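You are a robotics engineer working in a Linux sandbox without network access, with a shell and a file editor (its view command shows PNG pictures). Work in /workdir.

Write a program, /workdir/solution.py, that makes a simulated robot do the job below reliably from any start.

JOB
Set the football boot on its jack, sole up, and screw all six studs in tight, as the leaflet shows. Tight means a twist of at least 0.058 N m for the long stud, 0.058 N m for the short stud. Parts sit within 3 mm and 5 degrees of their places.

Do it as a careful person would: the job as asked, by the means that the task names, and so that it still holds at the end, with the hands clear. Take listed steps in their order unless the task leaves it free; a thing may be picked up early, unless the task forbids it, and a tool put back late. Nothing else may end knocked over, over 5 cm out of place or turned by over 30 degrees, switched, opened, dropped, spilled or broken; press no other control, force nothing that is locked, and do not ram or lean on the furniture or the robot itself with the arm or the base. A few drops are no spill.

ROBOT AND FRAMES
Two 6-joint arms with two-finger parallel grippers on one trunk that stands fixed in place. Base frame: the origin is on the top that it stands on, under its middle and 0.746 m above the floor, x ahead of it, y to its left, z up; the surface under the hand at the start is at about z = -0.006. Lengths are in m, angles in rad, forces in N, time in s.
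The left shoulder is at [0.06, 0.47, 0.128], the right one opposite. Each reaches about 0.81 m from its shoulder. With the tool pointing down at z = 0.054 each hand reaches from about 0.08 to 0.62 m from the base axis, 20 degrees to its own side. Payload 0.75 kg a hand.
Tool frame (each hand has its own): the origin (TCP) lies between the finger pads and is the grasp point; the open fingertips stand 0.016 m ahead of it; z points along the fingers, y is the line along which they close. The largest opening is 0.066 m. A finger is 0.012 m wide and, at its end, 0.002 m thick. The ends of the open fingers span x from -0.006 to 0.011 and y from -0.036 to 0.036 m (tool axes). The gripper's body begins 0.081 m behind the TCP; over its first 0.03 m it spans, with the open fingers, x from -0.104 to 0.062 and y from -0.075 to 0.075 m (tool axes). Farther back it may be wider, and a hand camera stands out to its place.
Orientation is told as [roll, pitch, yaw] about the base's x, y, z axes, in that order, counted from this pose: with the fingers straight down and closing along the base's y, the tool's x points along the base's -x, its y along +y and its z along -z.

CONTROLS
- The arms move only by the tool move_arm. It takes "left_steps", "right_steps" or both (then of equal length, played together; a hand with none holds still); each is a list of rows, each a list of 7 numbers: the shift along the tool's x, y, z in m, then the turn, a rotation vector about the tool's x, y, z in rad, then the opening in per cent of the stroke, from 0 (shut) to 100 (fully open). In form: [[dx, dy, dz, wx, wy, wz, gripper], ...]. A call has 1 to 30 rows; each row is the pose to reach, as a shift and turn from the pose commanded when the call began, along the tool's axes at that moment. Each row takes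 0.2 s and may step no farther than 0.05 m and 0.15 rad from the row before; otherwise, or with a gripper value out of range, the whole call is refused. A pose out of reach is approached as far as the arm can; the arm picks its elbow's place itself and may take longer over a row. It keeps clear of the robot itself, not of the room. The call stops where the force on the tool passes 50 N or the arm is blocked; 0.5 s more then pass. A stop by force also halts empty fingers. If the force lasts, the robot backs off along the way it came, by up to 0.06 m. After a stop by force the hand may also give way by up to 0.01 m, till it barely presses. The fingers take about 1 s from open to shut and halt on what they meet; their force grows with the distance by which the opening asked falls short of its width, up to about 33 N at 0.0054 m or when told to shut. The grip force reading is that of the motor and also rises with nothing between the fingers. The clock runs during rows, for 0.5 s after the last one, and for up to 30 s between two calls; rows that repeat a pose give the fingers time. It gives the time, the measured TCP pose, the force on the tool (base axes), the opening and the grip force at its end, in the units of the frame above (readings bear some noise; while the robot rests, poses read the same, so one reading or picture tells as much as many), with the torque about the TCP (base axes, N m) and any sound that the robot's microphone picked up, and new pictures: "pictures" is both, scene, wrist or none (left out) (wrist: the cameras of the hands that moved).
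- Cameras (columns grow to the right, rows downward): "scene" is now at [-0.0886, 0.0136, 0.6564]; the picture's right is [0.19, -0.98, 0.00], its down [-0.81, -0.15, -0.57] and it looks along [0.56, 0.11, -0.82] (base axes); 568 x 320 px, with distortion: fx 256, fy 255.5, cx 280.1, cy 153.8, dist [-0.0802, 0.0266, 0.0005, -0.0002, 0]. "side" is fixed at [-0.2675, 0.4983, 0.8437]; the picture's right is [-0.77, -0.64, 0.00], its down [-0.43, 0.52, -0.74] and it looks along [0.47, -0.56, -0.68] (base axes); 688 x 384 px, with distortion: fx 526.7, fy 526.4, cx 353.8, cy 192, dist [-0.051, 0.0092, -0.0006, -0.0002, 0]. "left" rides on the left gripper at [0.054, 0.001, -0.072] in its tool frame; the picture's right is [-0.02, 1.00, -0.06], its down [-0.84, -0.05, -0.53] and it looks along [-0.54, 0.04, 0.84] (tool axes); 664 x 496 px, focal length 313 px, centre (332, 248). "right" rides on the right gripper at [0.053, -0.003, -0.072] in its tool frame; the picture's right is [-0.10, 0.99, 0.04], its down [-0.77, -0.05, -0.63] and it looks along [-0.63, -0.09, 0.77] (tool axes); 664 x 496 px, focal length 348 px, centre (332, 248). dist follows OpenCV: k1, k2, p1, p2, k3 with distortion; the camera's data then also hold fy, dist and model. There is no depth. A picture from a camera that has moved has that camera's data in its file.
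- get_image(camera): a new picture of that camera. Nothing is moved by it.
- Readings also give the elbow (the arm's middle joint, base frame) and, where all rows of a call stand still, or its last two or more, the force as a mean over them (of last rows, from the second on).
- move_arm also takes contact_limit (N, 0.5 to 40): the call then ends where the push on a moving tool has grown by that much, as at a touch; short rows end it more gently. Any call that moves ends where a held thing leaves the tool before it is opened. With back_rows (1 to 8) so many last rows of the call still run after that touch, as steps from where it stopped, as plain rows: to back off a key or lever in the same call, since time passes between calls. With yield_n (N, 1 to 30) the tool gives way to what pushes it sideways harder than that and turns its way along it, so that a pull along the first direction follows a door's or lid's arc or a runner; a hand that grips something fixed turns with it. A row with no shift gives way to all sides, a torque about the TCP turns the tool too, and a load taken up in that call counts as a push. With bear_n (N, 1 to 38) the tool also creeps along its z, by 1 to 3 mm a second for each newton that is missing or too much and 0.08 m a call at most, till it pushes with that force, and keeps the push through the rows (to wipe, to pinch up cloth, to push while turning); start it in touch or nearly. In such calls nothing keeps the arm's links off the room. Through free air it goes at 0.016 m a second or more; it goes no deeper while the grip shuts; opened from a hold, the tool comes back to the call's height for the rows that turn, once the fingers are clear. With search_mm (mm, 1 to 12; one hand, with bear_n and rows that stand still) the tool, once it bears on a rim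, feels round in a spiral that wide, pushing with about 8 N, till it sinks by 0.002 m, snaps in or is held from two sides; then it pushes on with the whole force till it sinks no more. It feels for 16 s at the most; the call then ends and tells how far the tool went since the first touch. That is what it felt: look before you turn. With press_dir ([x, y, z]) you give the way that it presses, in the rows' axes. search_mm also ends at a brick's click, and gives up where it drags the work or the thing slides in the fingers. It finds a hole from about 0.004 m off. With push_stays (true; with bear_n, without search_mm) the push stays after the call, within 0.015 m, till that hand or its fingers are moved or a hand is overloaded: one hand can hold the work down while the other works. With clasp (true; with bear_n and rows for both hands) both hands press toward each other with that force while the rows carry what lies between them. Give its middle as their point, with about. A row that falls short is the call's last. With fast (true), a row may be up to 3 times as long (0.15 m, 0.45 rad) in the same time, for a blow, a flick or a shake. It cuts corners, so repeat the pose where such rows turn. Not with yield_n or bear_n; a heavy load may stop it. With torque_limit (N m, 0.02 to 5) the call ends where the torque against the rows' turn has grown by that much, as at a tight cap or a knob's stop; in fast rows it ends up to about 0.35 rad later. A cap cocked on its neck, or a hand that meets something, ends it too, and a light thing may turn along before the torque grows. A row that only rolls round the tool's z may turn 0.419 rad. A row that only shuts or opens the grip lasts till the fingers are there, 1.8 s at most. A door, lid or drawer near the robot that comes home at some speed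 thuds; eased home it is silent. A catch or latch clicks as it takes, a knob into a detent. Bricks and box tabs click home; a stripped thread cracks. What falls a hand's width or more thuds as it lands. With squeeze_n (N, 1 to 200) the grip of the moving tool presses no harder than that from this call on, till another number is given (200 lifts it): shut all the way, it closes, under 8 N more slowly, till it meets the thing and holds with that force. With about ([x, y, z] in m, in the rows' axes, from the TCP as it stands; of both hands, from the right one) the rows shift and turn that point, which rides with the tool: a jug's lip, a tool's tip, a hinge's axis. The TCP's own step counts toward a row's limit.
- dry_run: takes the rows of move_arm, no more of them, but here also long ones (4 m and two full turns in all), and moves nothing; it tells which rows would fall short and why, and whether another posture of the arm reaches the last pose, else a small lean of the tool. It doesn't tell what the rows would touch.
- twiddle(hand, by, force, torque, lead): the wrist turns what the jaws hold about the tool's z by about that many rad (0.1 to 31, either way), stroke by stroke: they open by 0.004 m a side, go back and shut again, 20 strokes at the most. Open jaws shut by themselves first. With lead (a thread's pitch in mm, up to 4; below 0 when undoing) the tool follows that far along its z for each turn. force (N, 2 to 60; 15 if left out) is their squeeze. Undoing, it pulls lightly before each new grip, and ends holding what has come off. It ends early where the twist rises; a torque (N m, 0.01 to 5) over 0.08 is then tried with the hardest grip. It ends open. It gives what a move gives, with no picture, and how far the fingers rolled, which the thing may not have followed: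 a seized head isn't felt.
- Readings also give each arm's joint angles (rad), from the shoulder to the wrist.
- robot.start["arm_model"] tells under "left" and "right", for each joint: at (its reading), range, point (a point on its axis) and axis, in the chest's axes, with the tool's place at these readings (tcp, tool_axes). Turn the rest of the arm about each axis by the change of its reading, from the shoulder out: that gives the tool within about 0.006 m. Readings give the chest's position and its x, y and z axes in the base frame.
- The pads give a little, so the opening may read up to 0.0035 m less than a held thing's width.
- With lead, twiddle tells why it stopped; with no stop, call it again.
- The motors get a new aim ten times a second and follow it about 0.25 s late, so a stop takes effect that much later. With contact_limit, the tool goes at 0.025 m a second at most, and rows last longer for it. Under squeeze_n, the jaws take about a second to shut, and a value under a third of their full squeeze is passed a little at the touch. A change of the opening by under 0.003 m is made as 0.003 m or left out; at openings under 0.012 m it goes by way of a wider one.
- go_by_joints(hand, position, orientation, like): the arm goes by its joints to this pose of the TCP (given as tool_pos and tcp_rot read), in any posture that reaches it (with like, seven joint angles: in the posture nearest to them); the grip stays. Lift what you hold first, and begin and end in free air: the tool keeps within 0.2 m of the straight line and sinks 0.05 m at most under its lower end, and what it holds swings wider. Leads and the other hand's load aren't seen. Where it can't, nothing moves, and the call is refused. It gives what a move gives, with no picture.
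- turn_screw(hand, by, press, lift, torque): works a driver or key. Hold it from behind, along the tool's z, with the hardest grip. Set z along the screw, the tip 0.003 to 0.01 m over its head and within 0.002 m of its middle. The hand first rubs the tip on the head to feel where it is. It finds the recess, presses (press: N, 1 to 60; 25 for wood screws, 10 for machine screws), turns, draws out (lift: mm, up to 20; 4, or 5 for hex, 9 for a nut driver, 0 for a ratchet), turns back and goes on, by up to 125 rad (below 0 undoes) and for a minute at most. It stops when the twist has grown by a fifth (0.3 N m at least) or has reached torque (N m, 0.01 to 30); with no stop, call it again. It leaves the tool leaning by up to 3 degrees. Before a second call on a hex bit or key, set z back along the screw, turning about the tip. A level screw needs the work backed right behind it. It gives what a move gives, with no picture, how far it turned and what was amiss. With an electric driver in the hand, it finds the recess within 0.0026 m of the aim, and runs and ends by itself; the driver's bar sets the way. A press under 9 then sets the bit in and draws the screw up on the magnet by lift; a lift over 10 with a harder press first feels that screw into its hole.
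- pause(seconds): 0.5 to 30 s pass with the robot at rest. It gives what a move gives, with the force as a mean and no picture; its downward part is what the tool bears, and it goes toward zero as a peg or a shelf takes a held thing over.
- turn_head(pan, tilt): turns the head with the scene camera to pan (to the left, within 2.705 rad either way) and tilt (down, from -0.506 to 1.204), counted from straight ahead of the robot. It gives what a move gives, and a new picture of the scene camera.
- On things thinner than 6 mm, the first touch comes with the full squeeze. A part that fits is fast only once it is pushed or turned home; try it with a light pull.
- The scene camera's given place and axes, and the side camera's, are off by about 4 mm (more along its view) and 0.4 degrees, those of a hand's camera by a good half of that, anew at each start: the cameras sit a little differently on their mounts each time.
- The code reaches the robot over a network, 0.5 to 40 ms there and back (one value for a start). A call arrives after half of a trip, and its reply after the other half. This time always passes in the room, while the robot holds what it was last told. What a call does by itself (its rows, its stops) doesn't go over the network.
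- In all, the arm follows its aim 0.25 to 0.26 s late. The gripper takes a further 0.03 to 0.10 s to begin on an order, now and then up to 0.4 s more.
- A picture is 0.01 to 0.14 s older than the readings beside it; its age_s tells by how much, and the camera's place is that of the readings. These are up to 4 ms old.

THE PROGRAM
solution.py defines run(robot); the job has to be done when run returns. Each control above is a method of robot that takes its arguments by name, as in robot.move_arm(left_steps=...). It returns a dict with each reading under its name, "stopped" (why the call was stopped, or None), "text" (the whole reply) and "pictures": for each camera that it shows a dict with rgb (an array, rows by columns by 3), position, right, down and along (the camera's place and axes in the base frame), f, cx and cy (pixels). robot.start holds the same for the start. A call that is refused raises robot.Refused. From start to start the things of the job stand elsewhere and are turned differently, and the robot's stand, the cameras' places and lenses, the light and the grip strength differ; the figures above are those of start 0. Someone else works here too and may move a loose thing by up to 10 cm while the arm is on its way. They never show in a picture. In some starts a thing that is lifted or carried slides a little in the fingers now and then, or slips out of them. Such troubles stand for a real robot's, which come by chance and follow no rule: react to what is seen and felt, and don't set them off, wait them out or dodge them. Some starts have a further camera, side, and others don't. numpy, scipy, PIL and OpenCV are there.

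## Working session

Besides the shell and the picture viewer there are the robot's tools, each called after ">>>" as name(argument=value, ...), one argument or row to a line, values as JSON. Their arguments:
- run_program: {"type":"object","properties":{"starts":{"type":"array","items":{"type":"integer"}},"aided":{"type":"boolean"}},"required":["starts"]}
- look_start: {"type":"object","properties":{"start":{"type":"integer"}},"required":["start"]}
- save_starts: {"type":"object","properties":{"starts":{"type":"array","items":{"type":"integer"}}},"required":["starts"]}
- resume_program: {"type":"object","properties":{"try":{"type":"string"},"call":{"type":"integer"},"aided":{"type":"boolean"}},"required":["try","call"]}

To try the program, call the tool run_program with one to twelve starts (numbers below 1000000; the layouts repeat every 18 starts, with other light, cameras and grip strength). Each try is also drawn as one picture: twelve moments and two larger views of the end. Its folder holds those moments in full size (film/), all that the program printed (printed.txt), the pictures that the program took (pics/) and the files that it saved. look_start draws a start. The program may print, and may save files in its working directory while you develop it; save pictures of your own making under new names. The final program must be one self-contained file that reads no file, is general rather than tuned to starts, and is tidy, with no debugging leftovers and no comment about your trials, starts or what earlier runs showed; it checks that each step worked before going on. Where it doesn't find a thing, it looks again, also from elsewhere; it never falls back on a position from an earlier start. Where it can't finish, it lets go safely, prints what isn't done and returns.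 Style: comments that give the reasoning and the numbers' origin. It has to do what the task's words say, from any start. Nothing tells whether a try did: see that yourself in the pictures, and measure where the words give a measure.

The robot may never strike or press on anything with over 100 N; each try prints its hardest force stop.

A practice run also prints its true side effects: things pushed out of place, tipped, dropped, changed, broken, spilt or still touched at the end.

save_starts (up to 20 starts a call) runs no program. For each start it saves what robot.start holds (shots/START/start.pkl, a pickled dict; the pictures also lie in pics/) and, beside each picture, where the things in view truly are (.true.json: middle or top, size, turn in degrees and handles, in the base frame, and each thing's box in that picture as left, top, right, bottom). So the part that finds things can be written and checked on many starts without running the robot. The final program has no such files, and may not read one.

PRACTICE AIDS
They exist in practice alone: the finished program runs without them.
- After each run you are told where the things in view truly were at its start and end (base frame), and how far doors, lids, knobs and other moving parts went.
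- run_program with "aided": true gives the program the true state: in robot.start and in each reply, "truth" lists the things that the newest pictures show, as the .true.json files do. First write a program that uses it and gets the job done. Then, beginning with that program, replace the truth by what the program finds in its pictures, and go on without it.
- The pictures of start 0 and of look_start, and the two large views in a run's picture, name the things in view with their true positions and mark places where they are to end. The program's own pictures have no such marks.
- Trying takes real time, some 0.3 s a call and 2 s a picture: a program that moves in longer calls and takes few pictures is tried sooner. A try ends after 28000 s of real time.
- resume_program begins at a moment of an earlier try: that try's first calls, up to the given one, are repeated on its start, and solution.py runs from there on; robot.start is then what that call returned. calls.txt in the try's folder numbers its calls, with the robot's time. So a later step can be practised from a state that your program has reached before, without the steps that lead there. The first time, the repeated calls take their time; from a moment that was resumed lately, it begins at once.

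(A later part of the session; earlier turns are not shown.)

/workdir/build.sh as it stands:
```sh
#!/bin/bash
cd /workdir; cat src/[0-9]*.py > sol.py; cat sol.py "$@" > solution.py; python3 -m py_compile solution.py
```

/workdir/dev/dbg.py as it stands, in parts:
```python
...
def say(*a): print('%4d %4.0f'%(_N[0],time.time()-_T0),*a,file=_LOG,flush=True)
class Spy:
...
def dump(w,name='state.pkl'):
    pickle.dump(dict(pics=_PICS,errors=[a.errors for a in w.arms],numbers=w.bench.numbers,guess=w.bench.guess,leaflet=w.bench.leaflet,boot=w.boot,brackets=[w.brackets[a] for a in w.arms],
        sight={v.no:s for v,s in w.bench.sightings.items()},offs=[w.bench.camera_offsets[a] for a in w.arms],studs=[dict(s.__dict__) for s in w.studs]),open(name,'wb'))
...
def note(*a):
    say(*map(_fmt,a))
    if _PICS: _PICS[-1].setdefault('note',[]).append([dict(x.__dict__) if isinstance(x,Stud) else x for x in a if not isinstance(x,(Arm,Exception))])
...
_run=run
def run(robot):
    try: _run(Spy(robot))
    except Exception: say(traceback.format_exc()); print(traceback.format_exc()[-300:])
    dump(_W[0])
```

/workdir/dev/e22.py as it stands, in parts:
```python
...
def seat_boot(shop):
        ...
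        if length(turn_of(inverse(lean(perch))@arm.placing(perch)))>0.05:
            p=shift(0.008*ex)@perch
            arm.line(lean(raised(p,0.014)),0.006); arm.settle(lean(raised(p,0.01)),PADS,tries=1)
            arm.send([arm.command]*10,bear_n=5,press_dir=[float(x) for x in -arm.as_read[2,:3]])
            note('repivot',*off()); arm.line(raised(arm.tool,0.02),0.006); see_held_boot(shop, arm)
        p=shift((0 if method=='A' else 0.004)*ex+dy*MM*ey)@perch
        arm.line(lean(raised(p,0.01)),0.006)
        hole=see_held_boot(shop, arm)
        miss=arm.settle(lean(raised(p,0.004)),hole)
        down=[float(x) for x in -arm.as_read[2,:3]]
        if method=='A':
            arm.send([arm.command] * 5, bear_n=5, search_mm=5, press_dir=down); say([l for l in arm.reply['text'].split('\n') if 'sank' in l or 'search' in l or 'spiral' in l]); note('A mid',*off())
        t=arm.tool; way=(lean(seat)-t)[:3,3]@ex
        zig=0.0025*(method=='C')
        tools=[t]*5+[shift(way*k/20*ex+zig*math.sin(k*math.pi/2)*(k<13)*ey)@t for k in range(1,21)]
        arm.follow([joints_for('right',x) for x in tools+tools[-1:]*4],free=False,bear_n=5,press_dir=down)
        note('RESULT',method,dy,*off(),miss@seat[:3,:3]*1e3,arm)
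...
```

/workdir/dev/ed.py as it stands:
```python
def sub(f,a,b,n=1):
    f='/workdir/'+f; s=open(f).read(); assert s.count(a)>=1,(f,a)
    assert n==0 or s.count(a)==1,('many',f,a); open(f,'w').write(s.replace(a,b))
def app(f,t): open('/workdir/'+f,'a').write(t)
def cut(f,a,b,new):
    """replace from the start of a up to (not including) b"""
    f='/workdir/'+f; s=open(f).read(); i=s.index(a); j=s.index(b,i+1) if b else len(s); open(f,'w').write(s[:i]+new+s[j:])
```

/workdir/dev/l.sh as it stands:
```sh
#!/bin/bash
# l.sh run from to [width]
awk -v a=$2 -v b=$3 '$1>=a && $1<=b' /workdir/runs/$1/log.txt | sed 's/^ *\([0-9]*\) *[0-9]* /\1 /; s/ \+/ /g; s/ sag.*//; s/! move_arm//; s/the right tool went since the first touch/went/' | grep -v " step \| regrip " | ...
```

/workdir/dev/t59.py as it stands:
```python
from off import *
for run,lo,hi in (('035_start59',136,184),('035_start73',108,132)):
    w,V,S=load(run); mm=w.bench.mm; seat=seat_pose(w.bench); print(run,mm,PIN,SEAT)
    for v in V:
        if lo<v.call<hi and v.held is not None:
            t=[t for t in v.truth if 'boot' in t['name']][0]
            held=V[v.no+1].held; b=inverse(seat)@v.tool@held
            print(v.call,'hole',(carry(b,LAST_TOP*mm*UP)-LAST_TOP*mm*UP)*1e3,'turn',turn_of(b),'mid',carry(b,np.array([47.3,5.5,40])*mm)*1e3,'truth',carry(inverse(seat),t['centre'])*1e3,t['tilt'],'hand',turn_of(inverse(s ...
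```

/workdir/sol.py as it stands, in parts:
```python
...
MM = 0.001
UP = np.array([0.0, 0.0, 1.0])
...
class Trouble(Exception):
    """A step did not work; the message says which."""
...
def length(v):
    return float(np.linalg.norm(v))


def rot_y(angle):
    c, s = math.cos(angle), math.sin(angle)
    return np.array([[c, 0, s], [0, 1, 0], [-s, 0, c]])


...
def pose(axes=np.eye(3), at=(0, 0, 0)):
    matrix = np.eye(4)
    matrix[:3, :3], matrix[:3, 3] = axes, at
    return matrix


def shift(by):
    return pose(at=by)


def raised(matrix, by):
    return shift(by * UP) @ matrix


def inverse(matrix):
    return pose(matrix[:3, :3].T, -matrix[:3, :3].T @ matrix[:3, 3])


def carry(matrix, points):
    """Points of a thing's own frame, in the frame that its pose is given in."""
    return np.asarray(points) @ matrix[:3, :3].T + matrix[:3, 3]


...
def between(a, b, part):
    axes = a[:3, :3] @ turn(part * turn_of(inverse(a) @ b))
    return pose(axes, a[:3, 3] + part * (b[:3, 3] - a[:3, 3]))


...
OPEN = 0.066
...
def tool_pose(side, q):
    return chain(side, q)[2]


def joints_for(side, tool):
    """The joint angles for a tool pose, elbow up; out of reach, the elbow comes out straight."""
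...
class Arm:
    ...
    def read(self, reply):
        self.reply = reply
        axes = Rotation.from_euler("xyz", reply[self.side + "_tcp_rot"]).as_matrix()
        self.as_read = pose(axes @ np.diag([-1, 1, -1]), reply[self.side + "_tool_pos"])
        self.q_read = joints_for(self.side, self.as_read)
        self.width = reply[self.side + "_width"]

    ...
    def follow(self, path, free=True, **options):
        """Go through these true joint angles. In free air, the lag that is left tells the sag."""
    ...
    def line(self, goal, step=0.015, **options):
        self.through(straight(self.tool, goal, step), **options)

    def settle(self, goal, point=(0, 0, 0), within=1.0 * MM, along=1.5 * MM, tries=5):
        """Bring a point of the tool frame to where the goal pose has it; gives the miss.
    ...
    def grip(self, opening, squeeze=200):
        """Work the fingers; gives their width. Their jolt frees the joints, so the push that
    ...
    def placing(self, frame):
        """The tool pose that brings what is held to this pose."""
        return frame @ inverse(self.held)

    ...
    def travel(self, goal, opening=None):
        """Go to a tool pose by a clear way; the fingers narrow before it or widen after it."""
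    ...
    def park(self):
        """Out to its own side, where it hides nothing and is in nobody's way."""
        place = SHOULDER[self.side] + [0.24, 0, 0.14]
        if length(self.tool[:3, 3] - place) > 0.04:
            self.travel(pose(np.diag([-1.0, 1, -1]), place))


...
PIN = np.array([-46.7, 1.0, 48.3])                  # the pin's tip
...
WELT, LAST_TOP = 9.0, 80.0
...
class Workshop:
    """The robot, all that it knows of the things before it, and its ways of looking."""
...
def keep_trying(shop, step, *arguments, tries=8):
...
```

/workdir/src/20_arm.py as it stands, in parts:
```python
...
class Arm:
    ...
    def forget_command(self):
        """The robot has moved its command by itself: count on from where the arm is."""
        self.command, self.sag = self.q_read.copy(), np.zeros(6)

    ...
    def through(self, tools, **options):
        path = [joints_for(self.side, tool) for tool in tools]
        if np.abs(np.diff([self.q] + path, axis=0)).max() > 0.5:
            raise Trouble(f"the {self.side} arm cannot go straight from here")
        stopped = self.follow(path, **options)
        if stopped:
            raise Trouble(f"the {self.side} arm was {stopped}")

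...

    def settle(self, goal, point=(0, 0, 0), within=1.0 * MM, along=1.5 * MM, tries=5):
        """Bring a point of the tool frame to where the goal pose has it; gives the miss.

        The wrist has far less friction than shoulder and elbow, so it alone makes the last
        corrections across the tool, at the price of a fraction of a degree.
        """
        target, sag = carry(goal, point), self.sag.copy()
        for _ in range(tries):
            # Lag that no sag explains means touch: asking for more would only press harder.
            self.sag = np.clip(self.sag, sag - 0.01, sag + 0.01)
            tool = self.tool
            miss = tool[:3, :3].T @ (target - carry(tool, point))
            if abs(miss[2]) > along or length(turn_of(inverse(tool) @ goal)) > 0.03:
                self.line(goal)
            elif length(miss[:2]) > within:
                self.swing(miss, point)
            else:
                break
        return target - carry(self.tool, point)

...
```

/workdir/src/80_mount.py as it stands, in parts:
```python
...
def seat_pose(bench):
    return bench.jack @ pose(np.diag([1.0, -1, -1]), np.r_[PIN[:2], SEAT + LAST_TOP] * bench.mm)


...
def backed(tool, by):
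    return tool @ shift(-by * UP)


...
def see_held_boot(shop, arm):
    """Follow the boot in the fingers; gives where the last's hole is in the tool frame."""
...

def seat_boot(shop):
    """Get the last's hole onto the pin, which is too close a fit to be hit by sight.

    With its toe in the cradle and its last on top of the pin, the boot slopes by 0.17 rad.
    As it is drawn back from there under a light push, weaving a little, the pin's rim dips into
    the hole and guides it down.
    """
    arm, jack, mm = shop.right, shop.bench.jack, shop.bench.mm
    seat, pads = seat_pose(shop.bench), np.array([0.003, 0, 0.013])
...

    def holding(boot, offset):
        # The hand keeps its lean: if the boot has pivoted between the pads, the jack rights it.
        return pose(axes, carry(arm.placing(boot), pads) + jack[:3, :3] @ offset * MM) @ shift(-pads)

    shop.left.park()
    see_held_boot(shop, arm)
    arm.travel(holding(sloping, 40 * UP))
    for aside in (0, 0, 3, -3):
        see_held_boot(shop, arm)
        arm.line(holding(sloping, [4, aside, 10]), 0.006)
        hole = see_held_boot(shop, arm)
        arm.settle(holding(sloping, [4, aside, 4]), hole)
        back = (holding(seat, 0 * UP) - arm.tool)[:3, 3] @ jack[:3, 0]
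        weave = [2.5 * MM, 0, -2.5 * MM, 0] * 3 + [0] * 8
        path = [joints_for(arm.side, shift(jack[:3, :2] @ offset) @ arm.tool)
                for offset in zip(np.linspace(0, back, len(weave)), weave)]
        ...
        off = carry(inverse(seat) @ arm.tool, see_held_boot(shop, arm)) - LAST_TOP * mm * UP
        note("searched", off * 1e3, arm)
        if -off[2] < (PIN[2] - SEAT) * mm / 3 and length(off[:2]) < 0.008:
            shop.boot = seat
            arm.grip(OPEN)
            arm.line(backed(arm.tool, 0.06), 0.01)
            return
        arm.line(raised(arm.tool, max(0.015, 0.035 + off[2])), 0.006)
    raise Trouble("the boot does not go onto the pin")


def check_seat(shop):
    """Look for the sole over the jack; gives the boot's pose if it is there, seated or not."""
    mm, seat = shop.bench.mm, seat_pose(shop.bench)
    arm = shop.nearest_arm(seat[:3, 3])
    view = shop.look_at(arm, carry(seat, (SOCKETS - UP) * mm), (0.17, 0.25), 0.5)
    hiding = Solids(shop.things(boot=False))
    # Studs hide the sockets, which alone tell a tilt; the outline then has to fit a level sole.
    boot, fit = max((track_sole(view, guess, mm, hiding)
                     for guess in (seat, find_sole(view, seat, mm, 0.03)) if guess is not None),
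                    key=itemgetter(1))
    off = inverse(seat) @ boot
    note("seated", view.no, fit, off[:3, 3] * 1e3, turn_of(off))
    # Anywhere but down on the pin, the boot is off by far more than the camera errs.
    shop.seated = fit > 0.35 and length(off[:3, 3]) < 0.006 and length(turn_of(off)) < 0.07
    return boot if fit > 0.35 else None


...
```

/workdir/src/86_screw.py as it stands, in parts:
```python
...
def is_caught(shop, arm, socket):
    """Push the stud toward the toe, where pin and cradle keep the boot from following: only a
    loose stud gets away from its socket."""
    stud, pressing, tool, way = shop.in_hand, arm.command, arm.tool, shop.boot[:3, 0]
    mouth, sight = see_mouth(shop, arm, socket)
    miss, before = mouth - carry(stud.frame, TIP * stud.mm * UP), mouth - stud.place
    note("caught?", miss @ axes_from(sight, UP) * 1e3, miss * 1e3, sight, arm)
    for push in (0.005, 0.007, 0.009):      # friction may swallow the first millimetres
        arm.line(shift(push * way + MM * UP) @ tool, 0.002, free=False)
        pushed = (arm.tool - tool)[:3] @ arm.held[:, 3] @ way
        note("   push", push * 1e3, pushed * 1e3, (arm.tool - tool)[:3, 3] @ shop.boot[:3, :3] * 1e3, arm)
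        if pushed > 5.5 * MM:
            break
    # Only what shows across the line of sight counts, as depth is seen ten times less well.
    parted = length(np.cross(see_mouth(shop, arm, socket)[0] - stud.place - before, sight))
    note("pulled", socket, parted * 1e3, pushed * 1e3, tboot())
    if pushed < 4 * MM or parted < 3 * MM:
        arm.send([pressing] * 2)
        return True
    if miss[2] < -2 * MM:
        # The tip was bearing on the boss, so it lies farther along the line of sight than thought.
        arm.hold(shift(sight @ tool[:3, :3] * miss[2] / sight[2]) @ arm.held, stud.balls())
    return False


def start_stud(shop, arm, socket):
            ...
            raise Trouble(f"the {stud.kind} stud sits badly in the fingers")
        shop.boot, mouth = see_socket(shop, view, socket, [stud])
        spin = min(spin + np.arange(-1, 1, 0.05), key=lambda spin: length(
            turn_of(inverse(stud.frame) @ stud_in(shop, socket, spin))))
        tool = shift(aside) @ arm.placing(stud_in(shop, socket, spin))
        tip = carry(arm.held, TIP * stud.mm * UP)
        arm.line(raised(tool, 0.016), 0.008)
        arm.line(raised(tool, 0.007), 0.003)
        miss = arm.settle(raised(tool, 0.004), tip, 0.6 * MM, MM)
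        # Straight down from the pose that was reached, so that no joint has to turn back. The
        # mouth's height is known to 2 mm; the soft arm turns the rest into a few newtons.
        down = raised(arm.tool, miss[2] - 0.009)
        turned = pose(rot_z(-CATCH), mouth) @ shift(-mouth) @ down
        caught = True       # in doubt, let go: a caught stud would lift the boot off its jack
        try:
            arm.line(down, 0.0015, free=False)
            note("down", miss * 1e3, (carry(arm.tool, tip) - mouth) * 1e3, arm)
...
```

View /workdir/dev/v.png

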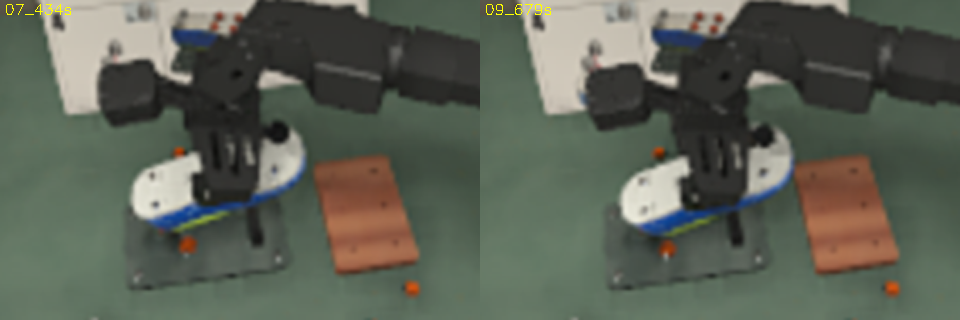

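```bash
cd /workdir; cat > /tmp/p4.py <<'EOF'
import sys; sys.path.insert(0,'/workdir/dev')
from ed import *
cut('src/80_mount.py','def seat_boot(','def check_seat(','''def over_pin(shop, slope, offset):
    """The tool pose that has the boot's toe down by `slope` and its hole `offset` mm from the
    pin's top, along the jack's axes."""
    bench = shop.bench
    hole = bench.jack @ pose(rot_y(slope) @ np.diag([1.0, -1, -1]), PIN * bench.mm + np.array(offset) * MM)
    return shop.right.placing(hole @ shift(-LAST_TOP * bench.mm * UP))


def press_along(shop, tools):
    """Weave through these poses under a light push; gives the hole's offset, as for over_pin."""
    arm, jack = shop.right, shop.bench.jack
    path = [joints_for(arm.side, shift(aside * MM * jack[:3, 1]) @ tool)
            for tool, aside in zip(tools, itertools.cycle([2.5, 0, -2.5, 0]))]
    # The rows' axes are those of the tool as it is read.
    arm.follow([arm.q] * 6 + path + path[-1:] * 5, free=False, bear_n=5,
               press_dir=[float(part) for part in -arm.as_read[2, :3]])
    off = (carry(inverse(jack) @ arm.tool, see_held_boot(shop, arm)) - PIN * shop.bench.mm) / MM
    note("searched", off, "slope", -(arm.tool @ arm.held)[2, 0], arm)
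    return off


def seat_boot(shop):
    """Get the last's hole onto the pin, which is too close a fit to be hit by sight.

    The last is drawn back over the pin with the boot sloping by 0.14 rad, which just keeps its
    toe off the cradle. The pin's rim dips into the hole and holds it; once level, it slides down.
    """
    arm = shop.right
    shop.left.park()
    see_held_boot(shop, arm)
    arm.travel(over_pin(shop, 0.14, [0, 0, 40]))
    for aside in (0, 0, 3, -3):
        see_held_boot(shop, arm)
        arm.line(over_pin(shop, 0.14, [4, aside, 10]), 0.006)
        hole = see_held_boot(shop, arm)
        arm.settle(over_pin(shop, 0.14, [4, aside, 4]), hole)
        off = press_along(shop, [shift(-by * shop.bench.jack[:3, 0]) @ arm.tool
                                 for by in np.linspace(0, 0.014, 16)])
        for slope in (-0.02, 0.02, -0.05):
            if length(off[:2]) < 6 and off[2] > -11:        # the pin is 17 mm long
                level = over_pin(shop, slope, off)
                off = press_along(shop, [between(arm.tool, level, part) for part in np.linspace(0, 1, 12)])
        if length(off[:2]) < 8 and off[2] < -11:
            shop.boot = seat_pose(shop.bench)
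            arm.grip(OPEN)
            arm.line(backed(arm.tool, 0.06), 0.01)
            return
        # After a push the arm's sag has to be learnt anew, so the first lift falls short.
        for _ in range(2):
            arm.line(raised(arm.tool, 0.025), 0.006)
    raise Trouble("the boot does not go onto the pin")


''')
sub('src/86_screw.py','if pushed < 4 * MM or parted < 3 * MM:','if pushed < 4.5 * MM or parted < 3.5 * MM:')
EOF
python3 /tmp/p4.py && python3 - <<'EOF'
s=open('/workdir/src/80_mount.py').read()
s=s[s.index('def seat_boot('):s.index('def check_seat(')]
s=s.replace('(0, 0, 3, -3)','(0, 0, 2, -2, 6, 0)').replace('''        if length(off[:2]) < 8 and off[2] < -11:
            shop.boot = seat_pose(shop.bench)
            arm.grip(OPEN)
            arm.line(backed(arm.tool, 0.06), 0.01)
            return
''','''        note('RESULT',aside,length(off[:2]) < 8 and off[2] < -11,miss*1e3)
''').replace('arm.settle(','miss=arm.settle(').replace('raise Trouble("the boot does not go onto the pin")','raise ValueError("end")')
s+='''def run(robot):
    w=Workshop(Spy(robot))
    try:
        keep_trying(w, Workshop.get_bearings, tries=3); keep_trying(w,mount_boot,tries=3)
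    except Exception: say(traceback.format_exc()[-200:])
    dump(w)
'''
open('/workdir/dev/e23.py','w').write(s)
EOF
./build.sh dev/dbg.py dev/e23.py; dev/l.sh 035_start71 755 790 230; echo; dev/l.sh 035_start72 795 812 150; echo; dev/l.sh 035_start70 738 752 170
```

```text
756 readings 0.293 0.238 0.123 6.589
763 socket 80 0.677 [ 1.34 -1.23 -0.17]
763 socket 81 0.671 [0.66 0. 0. ]
763 standing 80 0.374 0.473 [ 0.16 -0.08 5.8 ] gap 0.343 0.011 est y117 t0 | truth ('long ', [0.274, 0.075, 0.11], 28.0, 0)
763 TIGHT long 5 6.589
763 checkpoint 763 next stud
763 plan right 4 slant 47.000
766 pick 82 right long 1.157 [ 0.16 -0.51 0.41] 1.199 est y-178 t89 | truth ('long ', [0.127, -0.245, 0.001], -179.0, 90)
768  ['stopped in row 3 (right hand): the force on the tool passed its limit at 60 N (the readings are from after the'] ('right', [0.1186, -0.2449, 0.0218], [1.904, 0.061, 0.0, 2.527, -0.853, 1.03, 2.564])
768 TROUBLE the right arm was stopped in row 3 (right hand): the force on the tool passed its limit at 60 N (the readings are from after the stop); the commanded pose is now the measured one
771 inspect 83 long 1.034 [ 128.57 -247.12 0.06] est y-177 t89 | truth ('long ', [0.128, -0.244, 0.001], -178.0, 90) 0.290
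771 plan right 4 slant 47.000
774 pick 84 right long 1.232 [ 0.1 -0.32 0.16] 1.238 est y-178 t89 | truth ('long ', [0.128, -0.244, 0.001], -178.0, 90)
778 gripped [ 0.69 0.49 -0.47] 0.015
782 in hand 85 0.374 0.392 [ 0.48 -0.02 2.21] est y177 t1 | truth ('long ', [0.215, 0.068, 0.129], -154.0, 1)
782 so 0.374 0.398 [ 0.45 -0.02 0.09] [-0. -0. 1.07]
782 socket 85 0.658 [ 2.42 -0.7 0.36]
790 down [1.35 0.35 1.83] [-0.35 0.42 1.94] w15.4 g33 F[-2.5 -6.8 6.9] T[-0.29 0.2 0.11]

809 TROUBLE the fingers have no hold on the standing stud
809 checkpoint 809 started

741 pick 76 left long 1.400 [0.06 0.22 0.13] 1.512 est y-60 t89 | truth ('long ', [0.168, -0.013, 0.005], -60.0, 90)
744 gripped [-0.02 0.02 0.64] 0.013
749 in hand 77 0.260 0.289 [ 0.04 1.93 -2.1 ] est y9 t1 | truth ('long ', [0.316, 0.168, 0.148], 44.0, 2)
749 so 0.260 0.262 [0.28 1.88 0.01] [-0. 0. 0.66]
749 TROUBLE the long stud sits badly in the fingers
```

>>> run_program(
  starts=[59,73,79,80,81,82,83,84],
  aided=true,
)

```text
start 59: the program ran to its end; ended at 296 s after 126 calls; force stops 0; side effects: boot is still touched; picture: runs/036_start59/film.png
truly, at the start (base frame, m): football boot middle [0.266, 0.287, 0.04], turned -173.0 degrees; long stud middle [0.381, 0.026, 0.007], turned 169.0 degrees; long stud middle [0.19, 0.123, 0.017], turned 10.0 degrees; short stud middle [0.126, -0.032, 0.007], turned 146.0 degrees; short stud middle [0.265, 0.103, 0.017], turned 157.0 degrees; short stud middle [0.16, -0.157, 0.007], turned -97.0 degrees; short stud middle [0.208, 0.093, 0.017], turned -9.0 degrees; leaflet middle [0.537, 0.082, 0.132], turned -80.0 degrees
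truly, at the end (base frame, m): football boot middle [0.221, 0.076, 0.114], turned -82.0 degrees; long stud middle [0.381, 0.026, 0.007], turned 169.0 degrees; long stud middle [0.19, 0.123, 0.017], turned 10.0 degrees; short stud middle [0.126, -0.032, 0.007], turned 146.0 degrees; short stud middle [0.265, 0.103, 0.017], turned 157.0 degrees; short stud middle [0.16, -0.157, 0.007], turned -97.0 degrees; short stud middle [0.208, 0.093, 0.017], turned -9.0 degrees; leaflet middle [0.537, 0.082, 0.132], turned -80.0 degrees

start 73: the program ran to its end; ended at 378 s after 147 calls; force stops 0; side effects: boot is still touched; picture: runs/036_start73/film.png
truly, at the start (base frame, m): football boot middle [0.365, 0.205, 0.028], turned 166.0 degrees; long stud middle [0.23, -0.144, -0.003], turned 159.0 degrees; long stud middle [0.444, 0.109, -0.003], turned 175.0 degrees; short stud middle [0.306, 0.017, 0.007], turned 74.0 degrees; short stud middle [0.21, -0.217, -0.003], turned 19.0 degrees; short stud middle [0.223, -0.004, -0.003], turned -59.0 degrees; short stud middle [0.475, 0.043, -0.003], turned 160.0 degrees; leaflet middle [0.605, 0.039, 0.123], turned -91.0 degrees
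truly, at the end (base frame, m): football boot middle [0.332, 0.049, 0.101], turned -89.0 degrees; long stud middle [0.23, -0.144, -0.003], turned 159.0 degrees; long stud middle [0.444, 0.109, -0.003], turned 175.0 degrees; short stud middle [0.306, 0.017, 0.007], turned 74.0 degrees; short stud middle [0.21, -0.217, -0.003], turned 19.0 degrees; short stud middle [0.223, -0.004, -0.003], turned -59.0 degrees; short stud middle [0.475, 0.043, -0.003], turned 160.0 degrees; leaflet middle [0.605, 0.039, 0.123], turned -91.0 degrees

start 79: the program ran to its end; ended at 510 s after 210 calls; force stops 2, the hardest at 50 N; side effects: boot is still touched; picture: runs/036_start79/film.png
truly, at the start (base frame, m): football boot middle [0.287, 0.248, 0.032], turned -110.0 degrees; long stud middle [0.265, -0.012, 0.001], turned -67.0 degrees; long stud middle [0.237, 0.04, 0.001], turned 105.0 degrees; short stud middle [0.224, -0.047, 0.001], turned -122.0 degrees; short stud middle [0.47, -0.179, 0.001], turned 62.0 degrees; short stud middle [0.286, 0.102, 0.01], turned 49.0 degrees; short stud middle [0.483, -0.114, 0.001], turned -61.0 degrees; leaflet middle [0.612, 0.174, 0.126], turned -80.0 degrees
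truly, at the end (base frame, m): football boot middle [0.318, 0.022, 0.105], turned -73.0 degrees; long stud middle [0.265, -0.012, 0.001], turned -67.0 degrees; long stud middle [0.237, 0.04, 0.001], turned 105.0 degrees; short stud middle [0.224, -0.047, 0.001], turned -122.0 degrees; short stud middle [0.47, -0.179, 0.001], turned 62.0 degrees; short stud middle [0.286, 0.102, 0.01], turned 49.0 degrees; short stud middle [0.483, -0.114, 0.001], turned -61.0 degrees; leaflet middle [0.612, 0.174, 0.126], turned -80.0 degrees

start 80: the program ran to its end; ended at 349 s after 134 calls; force stops 0; side effects: boot is still touched; picture: runs/036_start80/film.png
truly, at the start (base frame, m): football boot middle [0.276, 0.222, 0.037], turned -154.0 degrees; long stud middle [0.194, -0.173, 0.005], turned 167.0 degrees; long stud middle [0.287, -0.052, 0.015], turned -51.0 degrees; short stud middle [0.308, -0.163, 0.005], turned 40.0 degrees; short stud middle [0.368, -0.079, 0.005], turned 149.0 degrees; short stud middle [0.229, 0.08, 0.005], turned 148.0 degrees; short stud middle [0.291, -0.323, 0.005], turned 81.0 degrees; leaflet middle [0.532, -0.184, 0.131], turned -98.0 degrees
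truly, at the end (base frame, m): football boot middle [0.292, -0.023, 0.107], turned -97.0 degrees; long stud middle [0.194, -0.173, 0.005], turned 167.0 degrees; long stud middle [0.287, -0.052, 0.015], turned -51.0 degrees; short stud middle [0.308, -0.163, 0.005], turned 40.0 degrees; short stud middle [0.368, -0.079, 0.005], turned 149.0 degrees; short stud middle [0.229, 0.08, 0.005], turned 148.0 degrees; short stud middle [0.291, -0.323, 0.005], turned 81.0 degrees; leaflet middle [0.532, -0.184, 0.131], turned -98.0 degrees

start 81: the program ran to its end; ended at 286 s after 121 calls; force stops 0; side effects: boot is still touched; picture: runs/036_start81/film.png
truly, at the start (base frame, m): football boot middle [0.226, 0.215, 0.039], turned -118.0 degrees; long stud middle [0.277, -0.036, 0.016], turned 35.0 degrees; long stud middle [0.282, -0.301, 0.006], turned 55.0 degrees; short stud middle [0.344, -0.071, 0.016], turned 7.0 degrees; short stud middle [0.315, -0.12, 0.006], turned -107.0 degrees; short stud middle [0.247, 0.047, 0.016], turned 64.0 degrees; short stud middle [0.234, -0.223, 0.006], turned 134.0 degrees
truly, at the end (base frame, m): football boot middle [0.275, -0.023, 0.102], turned -76.0 degrees; long stud middle [0.277, -0.036, 0.016], turned 35.0 degrees; long stud middle [0.282, -0.301, 0.006], turned 55.0 degrees; short stud middle [0.344, -0.071, 0.016], turned 7.0 degrees; short stud middle [0.315, -0.12, 0.006], turned -107.0 degrees; short stud middle [0.247, 0.047, 0.016], turned 64.0 degrees; short stud middle [0.234, -0.223, 0.006], turned 134.0 degrees; leaflet middle [0.524, 0.059, 0.132], turned -60.0 degrees

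start 82: the program ran to its end; ended at 300 s after 122 calls; force stops 0; side effects: boot is still touched; picture: runs/036_start82/film.png
truly, at the start (base frame, m): football boot middle [0.219, 0.255, 0.033], turned -104.0 degrees; long stud middle [0.378, -0.231, 0.001], turned 82.0 degrees; long stud middle [0.285, -0.225, 0.001], turned 105.0 degrees; short stud middle [0.405, 0.096, 0.001], turned -136.0 degrees; short stud middle [0.398, -0.055, 0.001], turned -13.0 degrees; short stud middle [0.281, 0.055, 0.01], turned -9.0 degrees; short stud middle [0.207, -0.093, 0.001], turned -161.0 degrees; leaflet middle [0.581, 0.027, 0.126], turned -90.0 degrees
truly, at the end (base frame, m): football boot middle [0.283, 0.036, 0.091], turned -90.0 degrees; long stud middle [0.378, -0.231, 0.001], turned 82.0 degrees; long stud middle [0.285, -0.225, 0.001], turned 105.0 degrees; short stud middle [0.405, 0.096, 0.001], turned -136.0 degrees; short stud middle [0.398, -0.055, 0.001], turned -13.0 degrees; short stud middle [0.281, 0.055, 0.01], turned -9.0 degrees; short stud middle [0.207, -0.093, 0.001], turned -161.0 degrees; leaflet middle [0.581, 0.027, 0.126], turned -90.0 degrees

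start 83: the program ran to its end; ended at 357 s after 138 calls; force stops 0; side effects: boot is still touched; picture: runs/036_start83/film.png
truly, at the start (base frame, m): football boot middle [0.359, 0.169, 0.03], turned 176.0 degrees; long stud middle [0.336, -0.126, -0.001], turned 157.0 degrees; long stud middle [0.253, -0.013, 0.008], turned 175.0 degrees; short stud middle [0.357, -0.234, -0.001], turned 121.0 degrees; short stud middle [0.155, 0.024, -0.001], turned 52.0 degrees; short stud middle [0.247, -0.091, 0.008], turned -151.0 degrees; short stud middle [0.106, -0.209, -0.001], turned -177.0 degrees; leaflet middle [0.522, -0.101, 0.124], turned -100.0 degrees
truly, at the end (base frame, m): football boot middle [0.259, -0.023, 0.108], turned -98.0 degrees; long stud middle [0.336, -0.126, -0.001], turned 157.0 degrees; long stud middle [0.253, -0.013, 0.008], turned 175.0 degrees; short stud middle [0.357, -0.234, -0.001], turned 121.0 degrees; short stud middle [0.155, 0.024, -0.001], turned 52.0 degrees; short stud middle [0.247, -0.091, 0.008], turned -151.0 degrees; short stud middle [0.106, -0.209, -0.001], turned -177.0 degrees; leaflet middle [0.522, -0.101, 0.124], turned -100.0 degrees

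start 84: the program ran to its end; ended at 303 s after 125 calls; force stops 0; side effects: boot is still touched; picture: runs/036_start84/film.png
truly, at the start (base frame, m): football boot middle [0.208, 0.14, 0.034], turned -138.0 degrees; long stud middle [0.213, -0.08, 0.002], turned 7.0 degrees; long stud middle [0.369, -0.038, 0.002], turned 11.0 degrees; short stud middle [0.281, -0.045, 0.011], turned -5.0 degrees; short stud middle [0.27, 0.007, 0.012], turned -68.0 degrees; short stud middle [0.38, -0.176, 0.002], turned -93.0 degrees; short stud middle [0.188, -0.14, 0.002], turned -96.0 degrees; leaflet middle [0.529, 0.082, 0.127], turned -71.0 degrees
truly, at the end (base frame, m): football boot middle [0.264, -0.017, 0.094], turned -81.0 degrees; long stud middle [0.213, -0.08, 0.002], turned 7.0 degrees; long stud middle [0.369, -0.038, 0.002], turned 11.0 degrees; short stud middle [0.281, -0.045, 0.011], turned -5.0 degrees; short stud middle [0.27, 0.007, 0.012], turned -68.0 degrees; short stud middle [0.38, -0.176, 0.002], turned -93.0 degrees; short stud middle [0.188, -0.14, 0.002], turned -96.0 degrees; leaflet middle [0.529, 0.082, 0.127], turned -71.0 degrees
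```

```bash
cd /workdir && for d in runs/036_*; do echo -n "${d#*start}: "; grep -E "searched|RESULT|TROUBLE" $d/log.txt | sed -E 's/^ *[0-9]+ +[0-9]+ //; s/searched //; s/ w[0-9].*//; s/slope //; s/(\.[0-9])[0-9]( |\])/\1\2/g; s/ +/ /g; s/RESULT (\S+) (.).*/=>\1\2 |/' | tr '\n' ' '; echo; done
```

```text
59: [ -0.6 0.4 -16.4 ] -0.006 =>0T | [ -0.4 0.1 -16.3] -0.005 =>0T | [ -0.4 0.3 -16.1] 0.000 =>2T | [ -0.1 0.1 -11.9] 0.038 =>-2T | [-13.8 7.6 4.1] 0.150 =>6F | [-2.4 0.0 -1.0] 0.066 [-7.7 0.0 -1.6] -0.048 =>0F | 
73: TROUBLE the left arm was stopped in row 6 (left hand): the held thing left the tool; the commanded pose is now the measured one [-3.7 -0.0 -0.0] 0.111 [-4.4 0.5 0.4] -0.068 [-10.6 4.4 1.0] 0.029 =>0F | [-3.4 -0.0 -0.3] 0.126 [-3.8 -0.1 0.1] -0.032 [-9.3 3.8 1.7] 0.021 =>0F | [-3.2 -0.2 -0.4] 0.110 [-3.8 0.1 0.2] -0.050 [-10.7 5.1 1.1] 0.033 =>2F | [-14.0 4.3 3.3] 0.175 =>-2F | [ -2.0 -0.4 -15.3] 0.002 =>6T | [-3.5 -0.6 0.4] 0.136 [-3.6 0.0 0.5] -0.028 [-15.8 6.1 1.8] 0.038 =>0F | 
79: [ -0.3 1.8 -13.6] 0.003 =>0T | [-1.4 2.2 2.0] 0.086 [-1.6 2.3 1.6] -0.047 [-1.4 2.3 1.7] -0.005 [-1.3 2.2 1.5] -0.046 =>0F | [-0.4 2.1 0.4] 0.080 [-0.6 1.6 0.5] -0.038 [-0.9 1.8 0.4] -0.014 [-1.2 1.7 0.7] -0.047 =>2F | [-1.6 2.4 2.2] 0.134 [-2.2 2.0 1.9] -0.026 [-2.2 2.0 2.0] -0.015 [-2.7 2.1 1.9] -0.041 =>-2F | [ -2.2 2.1 -10.6] 0.039 [-3.4 -2.6 -9.6] -0.038 [ -3.8 10.4 -12.7] -0.023 =>6F | TROUBLE the right arm was stopped in row 2 (right hand): the force on the tool passed its limit at 50 N (the readings are from after the stop); the commanded pose is now the measured one TROUBLE the right arm was stopped in row 9 (right hand): the force on the tool passed its limit at 50 N (the readings are from after the stop); the commanded pose is now the measured one [-8.2 4.5 4.3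] 0.081 =>0F | [-13.7 -1.7 11.9] 0.158 =>0F | [-9.1 3.7 16.8] 0.151 =>2F | [-8.2 1.9 18.6 ] 0.150 =>-2F | [-13.6 2.7 18.1] 0.135 =>6F | [-8.3 5.0 20.7] 0.143 =>0F | 
80: [ -0.2 -1.5 -13.8] -0.001 =>0T | [-2.1 -0.5 2.2] 0.032 [-2.0 -0.7 2.0] -0.080 [-1.7 -0.8 2.4] 0.003 [-1.8 -0.8 1.9] -0.039 =>0F | [-1.7 0.8 3.3] 0.018 [-11.9 7.2 4.3] 0.059 =>2F | [ -0.3 -1.4 -13.4] 0.003 =>-2T | [-0.7 -1.4 0.8] 0.066 [-0.5 -1.3 0.2] -0.073 [ -1.0 -1.7 -13.3] 0.008 =>6T | [-1.7 -1.2 1.6] 0.034 [ 0.1 -1.6 -11.7] -0.061 =>0T | 
81: [ -1.1 0.6 -17.5] -0.000 =>0T | [ -1. 0.8 -17.2] -0.003 =>0T | [ -0.8 -0.1 -16.6] -0.005 =>2T | [ -0.7 0.4 -16.7] -0.002 =>-2T | [-8.2 10.8 1.3] 0.084 =>6F | [ -0.6 0.0 -16.6] 0.004 =>0T | 
82: [ -0.4 1.6 -15.6] -0.002 =>0T | [ -0.7 1.3 -15.5] 0.000 =>0T | [ -0.9 2.0 -15.2] -0.004 =>2T | [ -1.6 1.2 -14.4] 0.011 =>-2T | [ -2.2 1.6 -14.6 ] 0.007 =>6T | [ -6.3 6.4 -14.5] 0.009 =>0F | 
83: [ -2. 2.1 -17.1] -0.003 =>0T | [ -1.6 2.5 -16.8] -0.006 =>0T | [ -2.1 2.7 -16.7] -0.008 =>2T | [-3.0 1.8 -2.5] 0.103 [-2.3 2.0 -3.1] -0.060 [ -2.4 2.4 -16.7] -0.005 =>-2T | [-4.1 2.5 -0.7] 0.099 [-4.4 3. -0.6] -0.047 [-5.1 3.0 -0.3] 0.001 [-5.3 3.2 -0.1] -0.039 =>6F | [-4.2 2.5 -0.8] 0.130 [-4.0 2.7 -1.5 ] -0.069 [-4.3 2.2 -1.2] 0.004 [-3.4 2.6 -2.3] -0.047 =>0F | 
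84: [ -0.9 1.6 -15.9] -0.001 =>0T | [ -0.7 1.5 -15.8] -0.002 =>0T | [ -0.8 1.6 -15.6] 0.001 =>2T | [ -1.2 1.6 -15.5] -0.001 =>-2T | [-2.2 4.0 1.8] 0.067 [ -1.1 1.2 -14.1] -0.053 =>6T | [ -1.8 1.7 -14.7] 0.011 =>0T | 
```

```bash
cd /workdir; grep -E "searched|RESULT|move_arm" runs/036_start80/log.txt runs/036_start83/log.txt | cut -d: -f2- | cut -c1-260 | sed 's/sag.*//' | head -40; grep -n "bear_n\|forget_command" src/*.py
```

```text
  64  166 searched [ -0.25  -1.5  -13.88] slope -0.001 w53.0 g33 F[-10.  -15.9   6.1] T[ 0.15  0.31 -0.02]  
  64  166 RESULT 0 True [ 0.63 -0.03  1.3 ]
  74  202 searched [-2.14 -0.59  2.24] slope 0.032 w53.0 g32 F[-11.1 -17.3   4.8] T[-0.11  0.24  0.09]  
  76  216 searched [-2.05 -0.75  2.04] slope -0.080 w53.0 g33 F[ -7.2 -10.1   7.1] T[-0.21  0.44  0.2 ]  
  78  229 searched [-1.78 -0.86  2.47] slope 0.003 w52.7 g32 F[1.6 3.7 5.2] T[-0.29  0.34  0.08]  
  80  240 searched [-1.87 -0.82  1.98] slope -0.039 w52.7 g32 F[ -9.2 -11.7   4. ] T[0.22 0.35 0.11]  
  80  240 RESULT 0 False [-0.44 -0.55  0.08]
  92  278 searched [-1.71  0.88  3.38] slope 0.018 w52.7 g32 F[ -9.4 -14.4   5.1] T[-0.1   0.17  0.13]  
  94  289 searched [-11.93   7.2    4.31] slope 0.059 w52.7 g32 F[-4.4 -6.3  3.2] T[ 0.31  0.04 -0.13]  
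  94  289 RESULT 2 False [ 0.05 -1.03  0.59]
 102  324 searched [ -0.37  -1.49 -13.48] slope 0.003 w52.7 g32 F[ -8.5 -15.2   3.4] T[0.19 0.14 0.03]  
 102  324 RESULT -2 True [ 0.7   0.22 -1.25]
 114  357 searched [-0.73 -1.44  0.83] slope 0.066 w52.5 g31 F[-13.5 -18.6   3.9] T[-0.21  0.44  0.23]  
 116  367 searched [-0.54 -1.37  0.28] slope -0.073 w52.5 g30 F[-11.6 -13.2   4.4] T[0.03 0.36 0.16]  
 118  378 searched [ -1.02  -1.75 -13.37] slope 0.008 w52.5 g31 F[-2.6 -1.1  6.6] T[-0.39  0.78  0.32]  
 118  378 RESULT 6 True [ 4.4  -2.19  0.34]
 130  411 searched [-1.76 -1.22  1.63] slope 0.034 w52.0 g30 F[ -8.5 -15.5   3.7] T[-0.26  0.21  0.06]  
 132  422 searched [  0.13  -1.67 -11.75] slope -0.061 w52.0 g30 F[ -8.2 -11.9   2.5] T[0.12 0.08 0.  ]  
 132  422 RESULT 0 True [ 0.7  -0.2   0.53]
  64  174 searched [ -2.     2.12 -17.12] slope -0.003 w53.3 g32 F[ -5.8 -13.4   4.8] T[ 0.16  0.16 -0.04]  
  64  174 RESULT 0 True [0.65 0.2  0.42]
  75  208 searched [ -1.65   2.57 -16.82] slope -0.006 w53.3 g32 F[ -5.7 -13.6   4.1] T[ 0.21  0.19 -0.03]  
  75  208 RESULT 0 True [-0.31 -0.25  0.32]
  86  243 searched [ -2.15   2.7  -16.72] slope -0.008 w53.3 g31 F[ -8.2 -14.5   4.3] T[0.17 0.04 0.  ]  
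  86  243 RESULT 2 True [ 0.04  0.47 -0.08]
  98  281 searched [-3.01  1.84 -2.54] slope 0.103 w53.3 g30 F[ -8.1 -18.9   4. ] T[-0.26  0.08 -0.07]  
 100  292 searched [-2.35  2.04 -3.14] slope -0.060 w53.3 g31 F[ -8.5 -17.3   5.8] T[-0.23  0.09 -0.08]  
 102  303 searched [ -2.45   2.44 -16.74] slope -0.005 w53.3 g31 F[-0.7 -2.   5.3] T[-0.55  0.22  0.15]  
 102  303 RESULT -2 True [ 1.22 -0.09 -1.34]
 114  336 searched [-4.15  2.51 -0.79] slope 0.099 w52.9 g31 F[ -8.7 -17.6   5.8] T[-0.41  0.32  0.34]  
 116  346 searched [-4.46  3.   -0.61] slope -0.047 w52.9 g30 F[ -9.  -17.    6.8] T[-0.32  0.51  0.22]  
 118  357 searched [-5.13  3.04 -0.34] slope 0.001 w52.9 g30 F[-1.8  0.7  3.6] T[-0.64  0.46  0.17]  
 120  369 searched [-5.32  3.25 -0.14] slope -0.039 w52.9 g30 F[ -8.8 -14.4   3.8] T[0.04 0.36 0.18]  
 120  369 RESULT 6 False [ 1.68 -0.86  0.98]
 130  400 searched [-4.22  2.53 -0.81] slope 0.130 w52.9 g30 F[-10.  -20.1   3.8] T[-0.39  0.13  0.08]  
 132  412 searched [-4.02  2.79 -1.5 ] slope -0.069 w52.6 g29 F[ -7.7 -16.7   5.8] T[-0.13  0.31  0.17]  
 134  423 searched [-4.38  2.27 -1.21] slope 0.004 w52.6 g30 F[-0.5 -0.7  4.9] T[-0.49  0.29  0.14]  
 136  435 searched [-3.47  2.6  -2.33] slope -0.047 w52.6 g30 F[ -8.5 -14.4   4.3] T[0.   0.47 0.14]  
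 136  435 RESULT 0 False [ 0.46  0.78 -0.68]
src/20_arm.py:24:        self.forget_command()
src/20_arm.py:34:    def forget_command(self):
src/20_arm.py:67:            if self.reply["stopped"] or "bear_n" in options:
src/20_arm.py:68:                self.forget_command()
src/80_mount.py:217:    arm.follow([arm.q] * 6 + path + path[-1:] * 5, free=False, bear_n=5,
```

```bash
cd /workdir/dev && sed -i "s/^for run,lo,hi in .*/for run,lo,hi in (('036_start82',106,123),('036_start79',118,140)):/" t59.py && python3 t59.py | cut -c1-215; grep -E " held " ../runs/036_start82/log.txt | tail -4; awk '$1>118 && $1<140' ../runs/036_start79/log.txt | grep " held"
```

```text
036_start82 0.0009930252347244862 [-46.7   1.   48.3] 31.0
108 hole [-2.28 -1.64 -2.58] turn [-0.02 -0.01 -0.01] mid [44.99  2.8  37.38] truth [45.4   6.34 38.01] 1 hand [ 0.   -0.79  0.02] pads [26.36  0.47 10.29]
111 hole [  0.8   -5.83 -28.67] turn [-0.03  0.01  0.  ] mid [47.18 -1.48 10.22] truth [47.49  2.39 11.01] 2 hand [-0.01 -0.75  0.04] pads [26.21  0.51 10.36]
113 hole [  2.27  -1.41 -29.7 ] turn [ 0.01 -0.15  0.  ] mid [54.5   4.32 17.29] truth [54.37  7.55 19.01] 8 hand [ 0.03 -0.91  0.02] pads [26.3   0.6  10.72]
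 108  325 held 0.389 [-1.17 -0.58  0.64] [-0.01  0.15  0.  ]
 111  334 held 0.389 [ 0.26 -0.05 -0.2 ] [-0.   -0.02 -0.  ]
 113  341 held 0.382 [-0.32 -0.11 -0.2 ] [-0.  0.  0.]
 120  358 held 0.365 [-3.24 -2.89  4.3 ] [0.03 0.15 0.02]
 124  414 held 0.306 [ 0.09 -0.42  2.03] [-0.    0.09  0.  ]
 126  427 held 0.297 [-3.43 -3.83 -0.3 ] [-0.04  0.02  0.15]
 128  438 held 0.321 [ 0.64 -2.48  4.99] [0.13 0.07 0.  ]
 131  447 held 0.324 [-3.46 -2.74  0.48] [-0.11 -0.08  0.07]
 134  456 held 0.325 [-2.31  0.31  3.47] [0.01 0.01 0.01]
 137  465 held 0.311 [1.75 0.14 0.81] [ 0.03  0.03 -0.03]
 139  478 held 0.264 [-0.04 -0.32  0.31] [ 0.01 -0.02  0.03]Traceback (most recent call last):
  File "/workdir/dev/t59.py", line 7, in <module>
    held=V[v.no+1].held; b=inverse(seat)@v.tool@held
         ~^^^^^^^^
IndexError: list index out of range
```

```bash
cd /workdir && cat > /tmp/p5.py <<'EOF'
import sys; sys.path.insert(0,'/workdir/dev')
from ed import *
sub('src/20_arm.py','''            if self.reply["stopped"] or "bear_n" in options:
                self.forget_command()
                return self.reply["stopped"]
        return None
''','''            if self.reply["stopped"]:
                self.forget_command()
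                return self.reply["stopped"]
        return None
''')
sub('src/20_arm.py','''    def settle(self, goal,''','''    def press_along(self, tools, force):
        """Go down till the tool bears with this force, and keep that up through these poses."""
        down = [float(part) for part in -self.as_read[2, :3]]
        self.through([self.tool] * 6 + tools + tools[-1:] * 5, free=False, bear_n=force, press_dir=down)
        # The command has crept down too: push and friction take it 10 mm below the tool.
        aim = tool_pose(self.side, self.command - self.sag)
        self.command = joints_for(self.side, raised(aim, self.as_read[2, 3] - 0.01 - aim[2, 3])) + self.sag

    def settle(self, goal,''')
cut('src/80_mount.py','def press_along(','def check_seat(','''def feel_along(shop, goal):
    """Weave to this pose under a light push; gives the hole's offset, as for over_pin."""
    arm, jack = shop.right, shop.bench.jack
    arm.press_along([shift(aside * MM * jack[:3, 1]) @ between(arm.tool, goal, part)
                     for part, aside in zip(np.linspace(0, 1, 16), [2.5, 0, -2.5, 0] * 4)], 5)
    off = (carry(inverse(jack) @ arm.tool, see_held_boot(shop, arm)) - PIN * shop.bench.mm) / MM
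    note("searched", off, "slope", -(arm.tool @ arm.held)[2, 0], arm)
    return off


def seat_boot(shop):
    """Get the last's hole onto the pin, which is too close a fit to be hit by sight.

    The last is drawn back over the pin with the boot sloping by 0.14 rad, which just keeps its
    toe off the cradle. The pin's rim dips into the hole and holds it. Levelled and eased to and
    fro, the boot then slides down.
    """
    arm = shop.right
    shop.left.park()
    see_held_boot(shop, arm)
    arm.travel(over_pin(shop, 0.14, [0, 0, 40]))
    for aside in (0, 0, 3, -3):
        see_held_boot(shop, arm)
        arm.line(over_pin(shop, 0.14, [4, aside, 10]), 0.006)
        hole = see_held_boot(shop, arm)
        arm.settle(over_pin(shop, 0.14, [4, aside, 4]), hole)
        off = feel_along(shop, over_pin(shop, 0.14, [-7, aside, 4]))
        for ahead in (4, -5, 5, -6):
            if length(off[:2]) < 6 and off[2] > -8:         # half the pin's length
                off = feel_along(shop, over_pin(shop, 0.01, off + [ahead, 0, 0]))
        if length(off[:2]) < 10 and off[2] < -8:
            shop.boot = seat_pose(shop.bench)
            arm.grip(OPEN)
            arm.line(backed(arm.tool, 0.06), 0.01)
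            return
        arm.line(raised(arm.tool, 0.035), 0.006)
    raise Trouble("the boot does not go onto the pin")


''')
s=open('/workdir/src/80_mount.py').read()
s=s[s.index('def seat_boot('):s.index('def check_seat(')]
s=s.replace('(0, 0, 3, -3)','(0, 6, 0, 2, -2)').replace('''        if length(off[:2]) < 10 and off[2] < -8:
            shop.boot = seat_pose(shop.bench)
            arm.grip(OPEN)
            arm.line(backed(arm.tool, 0.06), 0.01)
            return
''','''        note('RESULT',aside,length(off[:2]) < 10 and off[2] < -8,miss*1e3)
''').replace('arm.settle(','miss=arm.settle(').replace('raise Trouble("the boot does not go onto the pin")','raise ValueError("end")').replace("arm.line(raised(arm.tool, 0.035), 0.006)","t=raised(arm.tool, 0.035);arm.line(t, 0.006);note('lifted',(arm.tool-t)[:3,3]*1e3,arm)")
e=open('/workdir/dev/e23.py').read()
open('/workdir/dev/e23.py','w').write(s+e[e.index('def run('):])
EOF
python3 /tmp/p5.py && ./build.sh dev/dbg.py dev/e23.py; cat > dev/seat.sh <<'EOF'
for d in /workdir/runs/$1_*; do echo -n "${d#*start}: "; grep -E "searched|RESULT|TROUBLE" $d/log.txt | sed -E 's/^ *[0-9]+ +[0-9]+ //; s/searched //; s/ w[0-9].*//; s/slope //; s/(\.[0-9])[0-9]( |\])/\1\2/g; s/ +/ /g; s/RESULT (\S+) (.).*/=>\1\2 |/; s/(TROUBLE.{40}).*/\1/' | tr '\n' ' '; echo; done
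EOF
chmod +x dev/seat.sh
```

```text
(no output)
```

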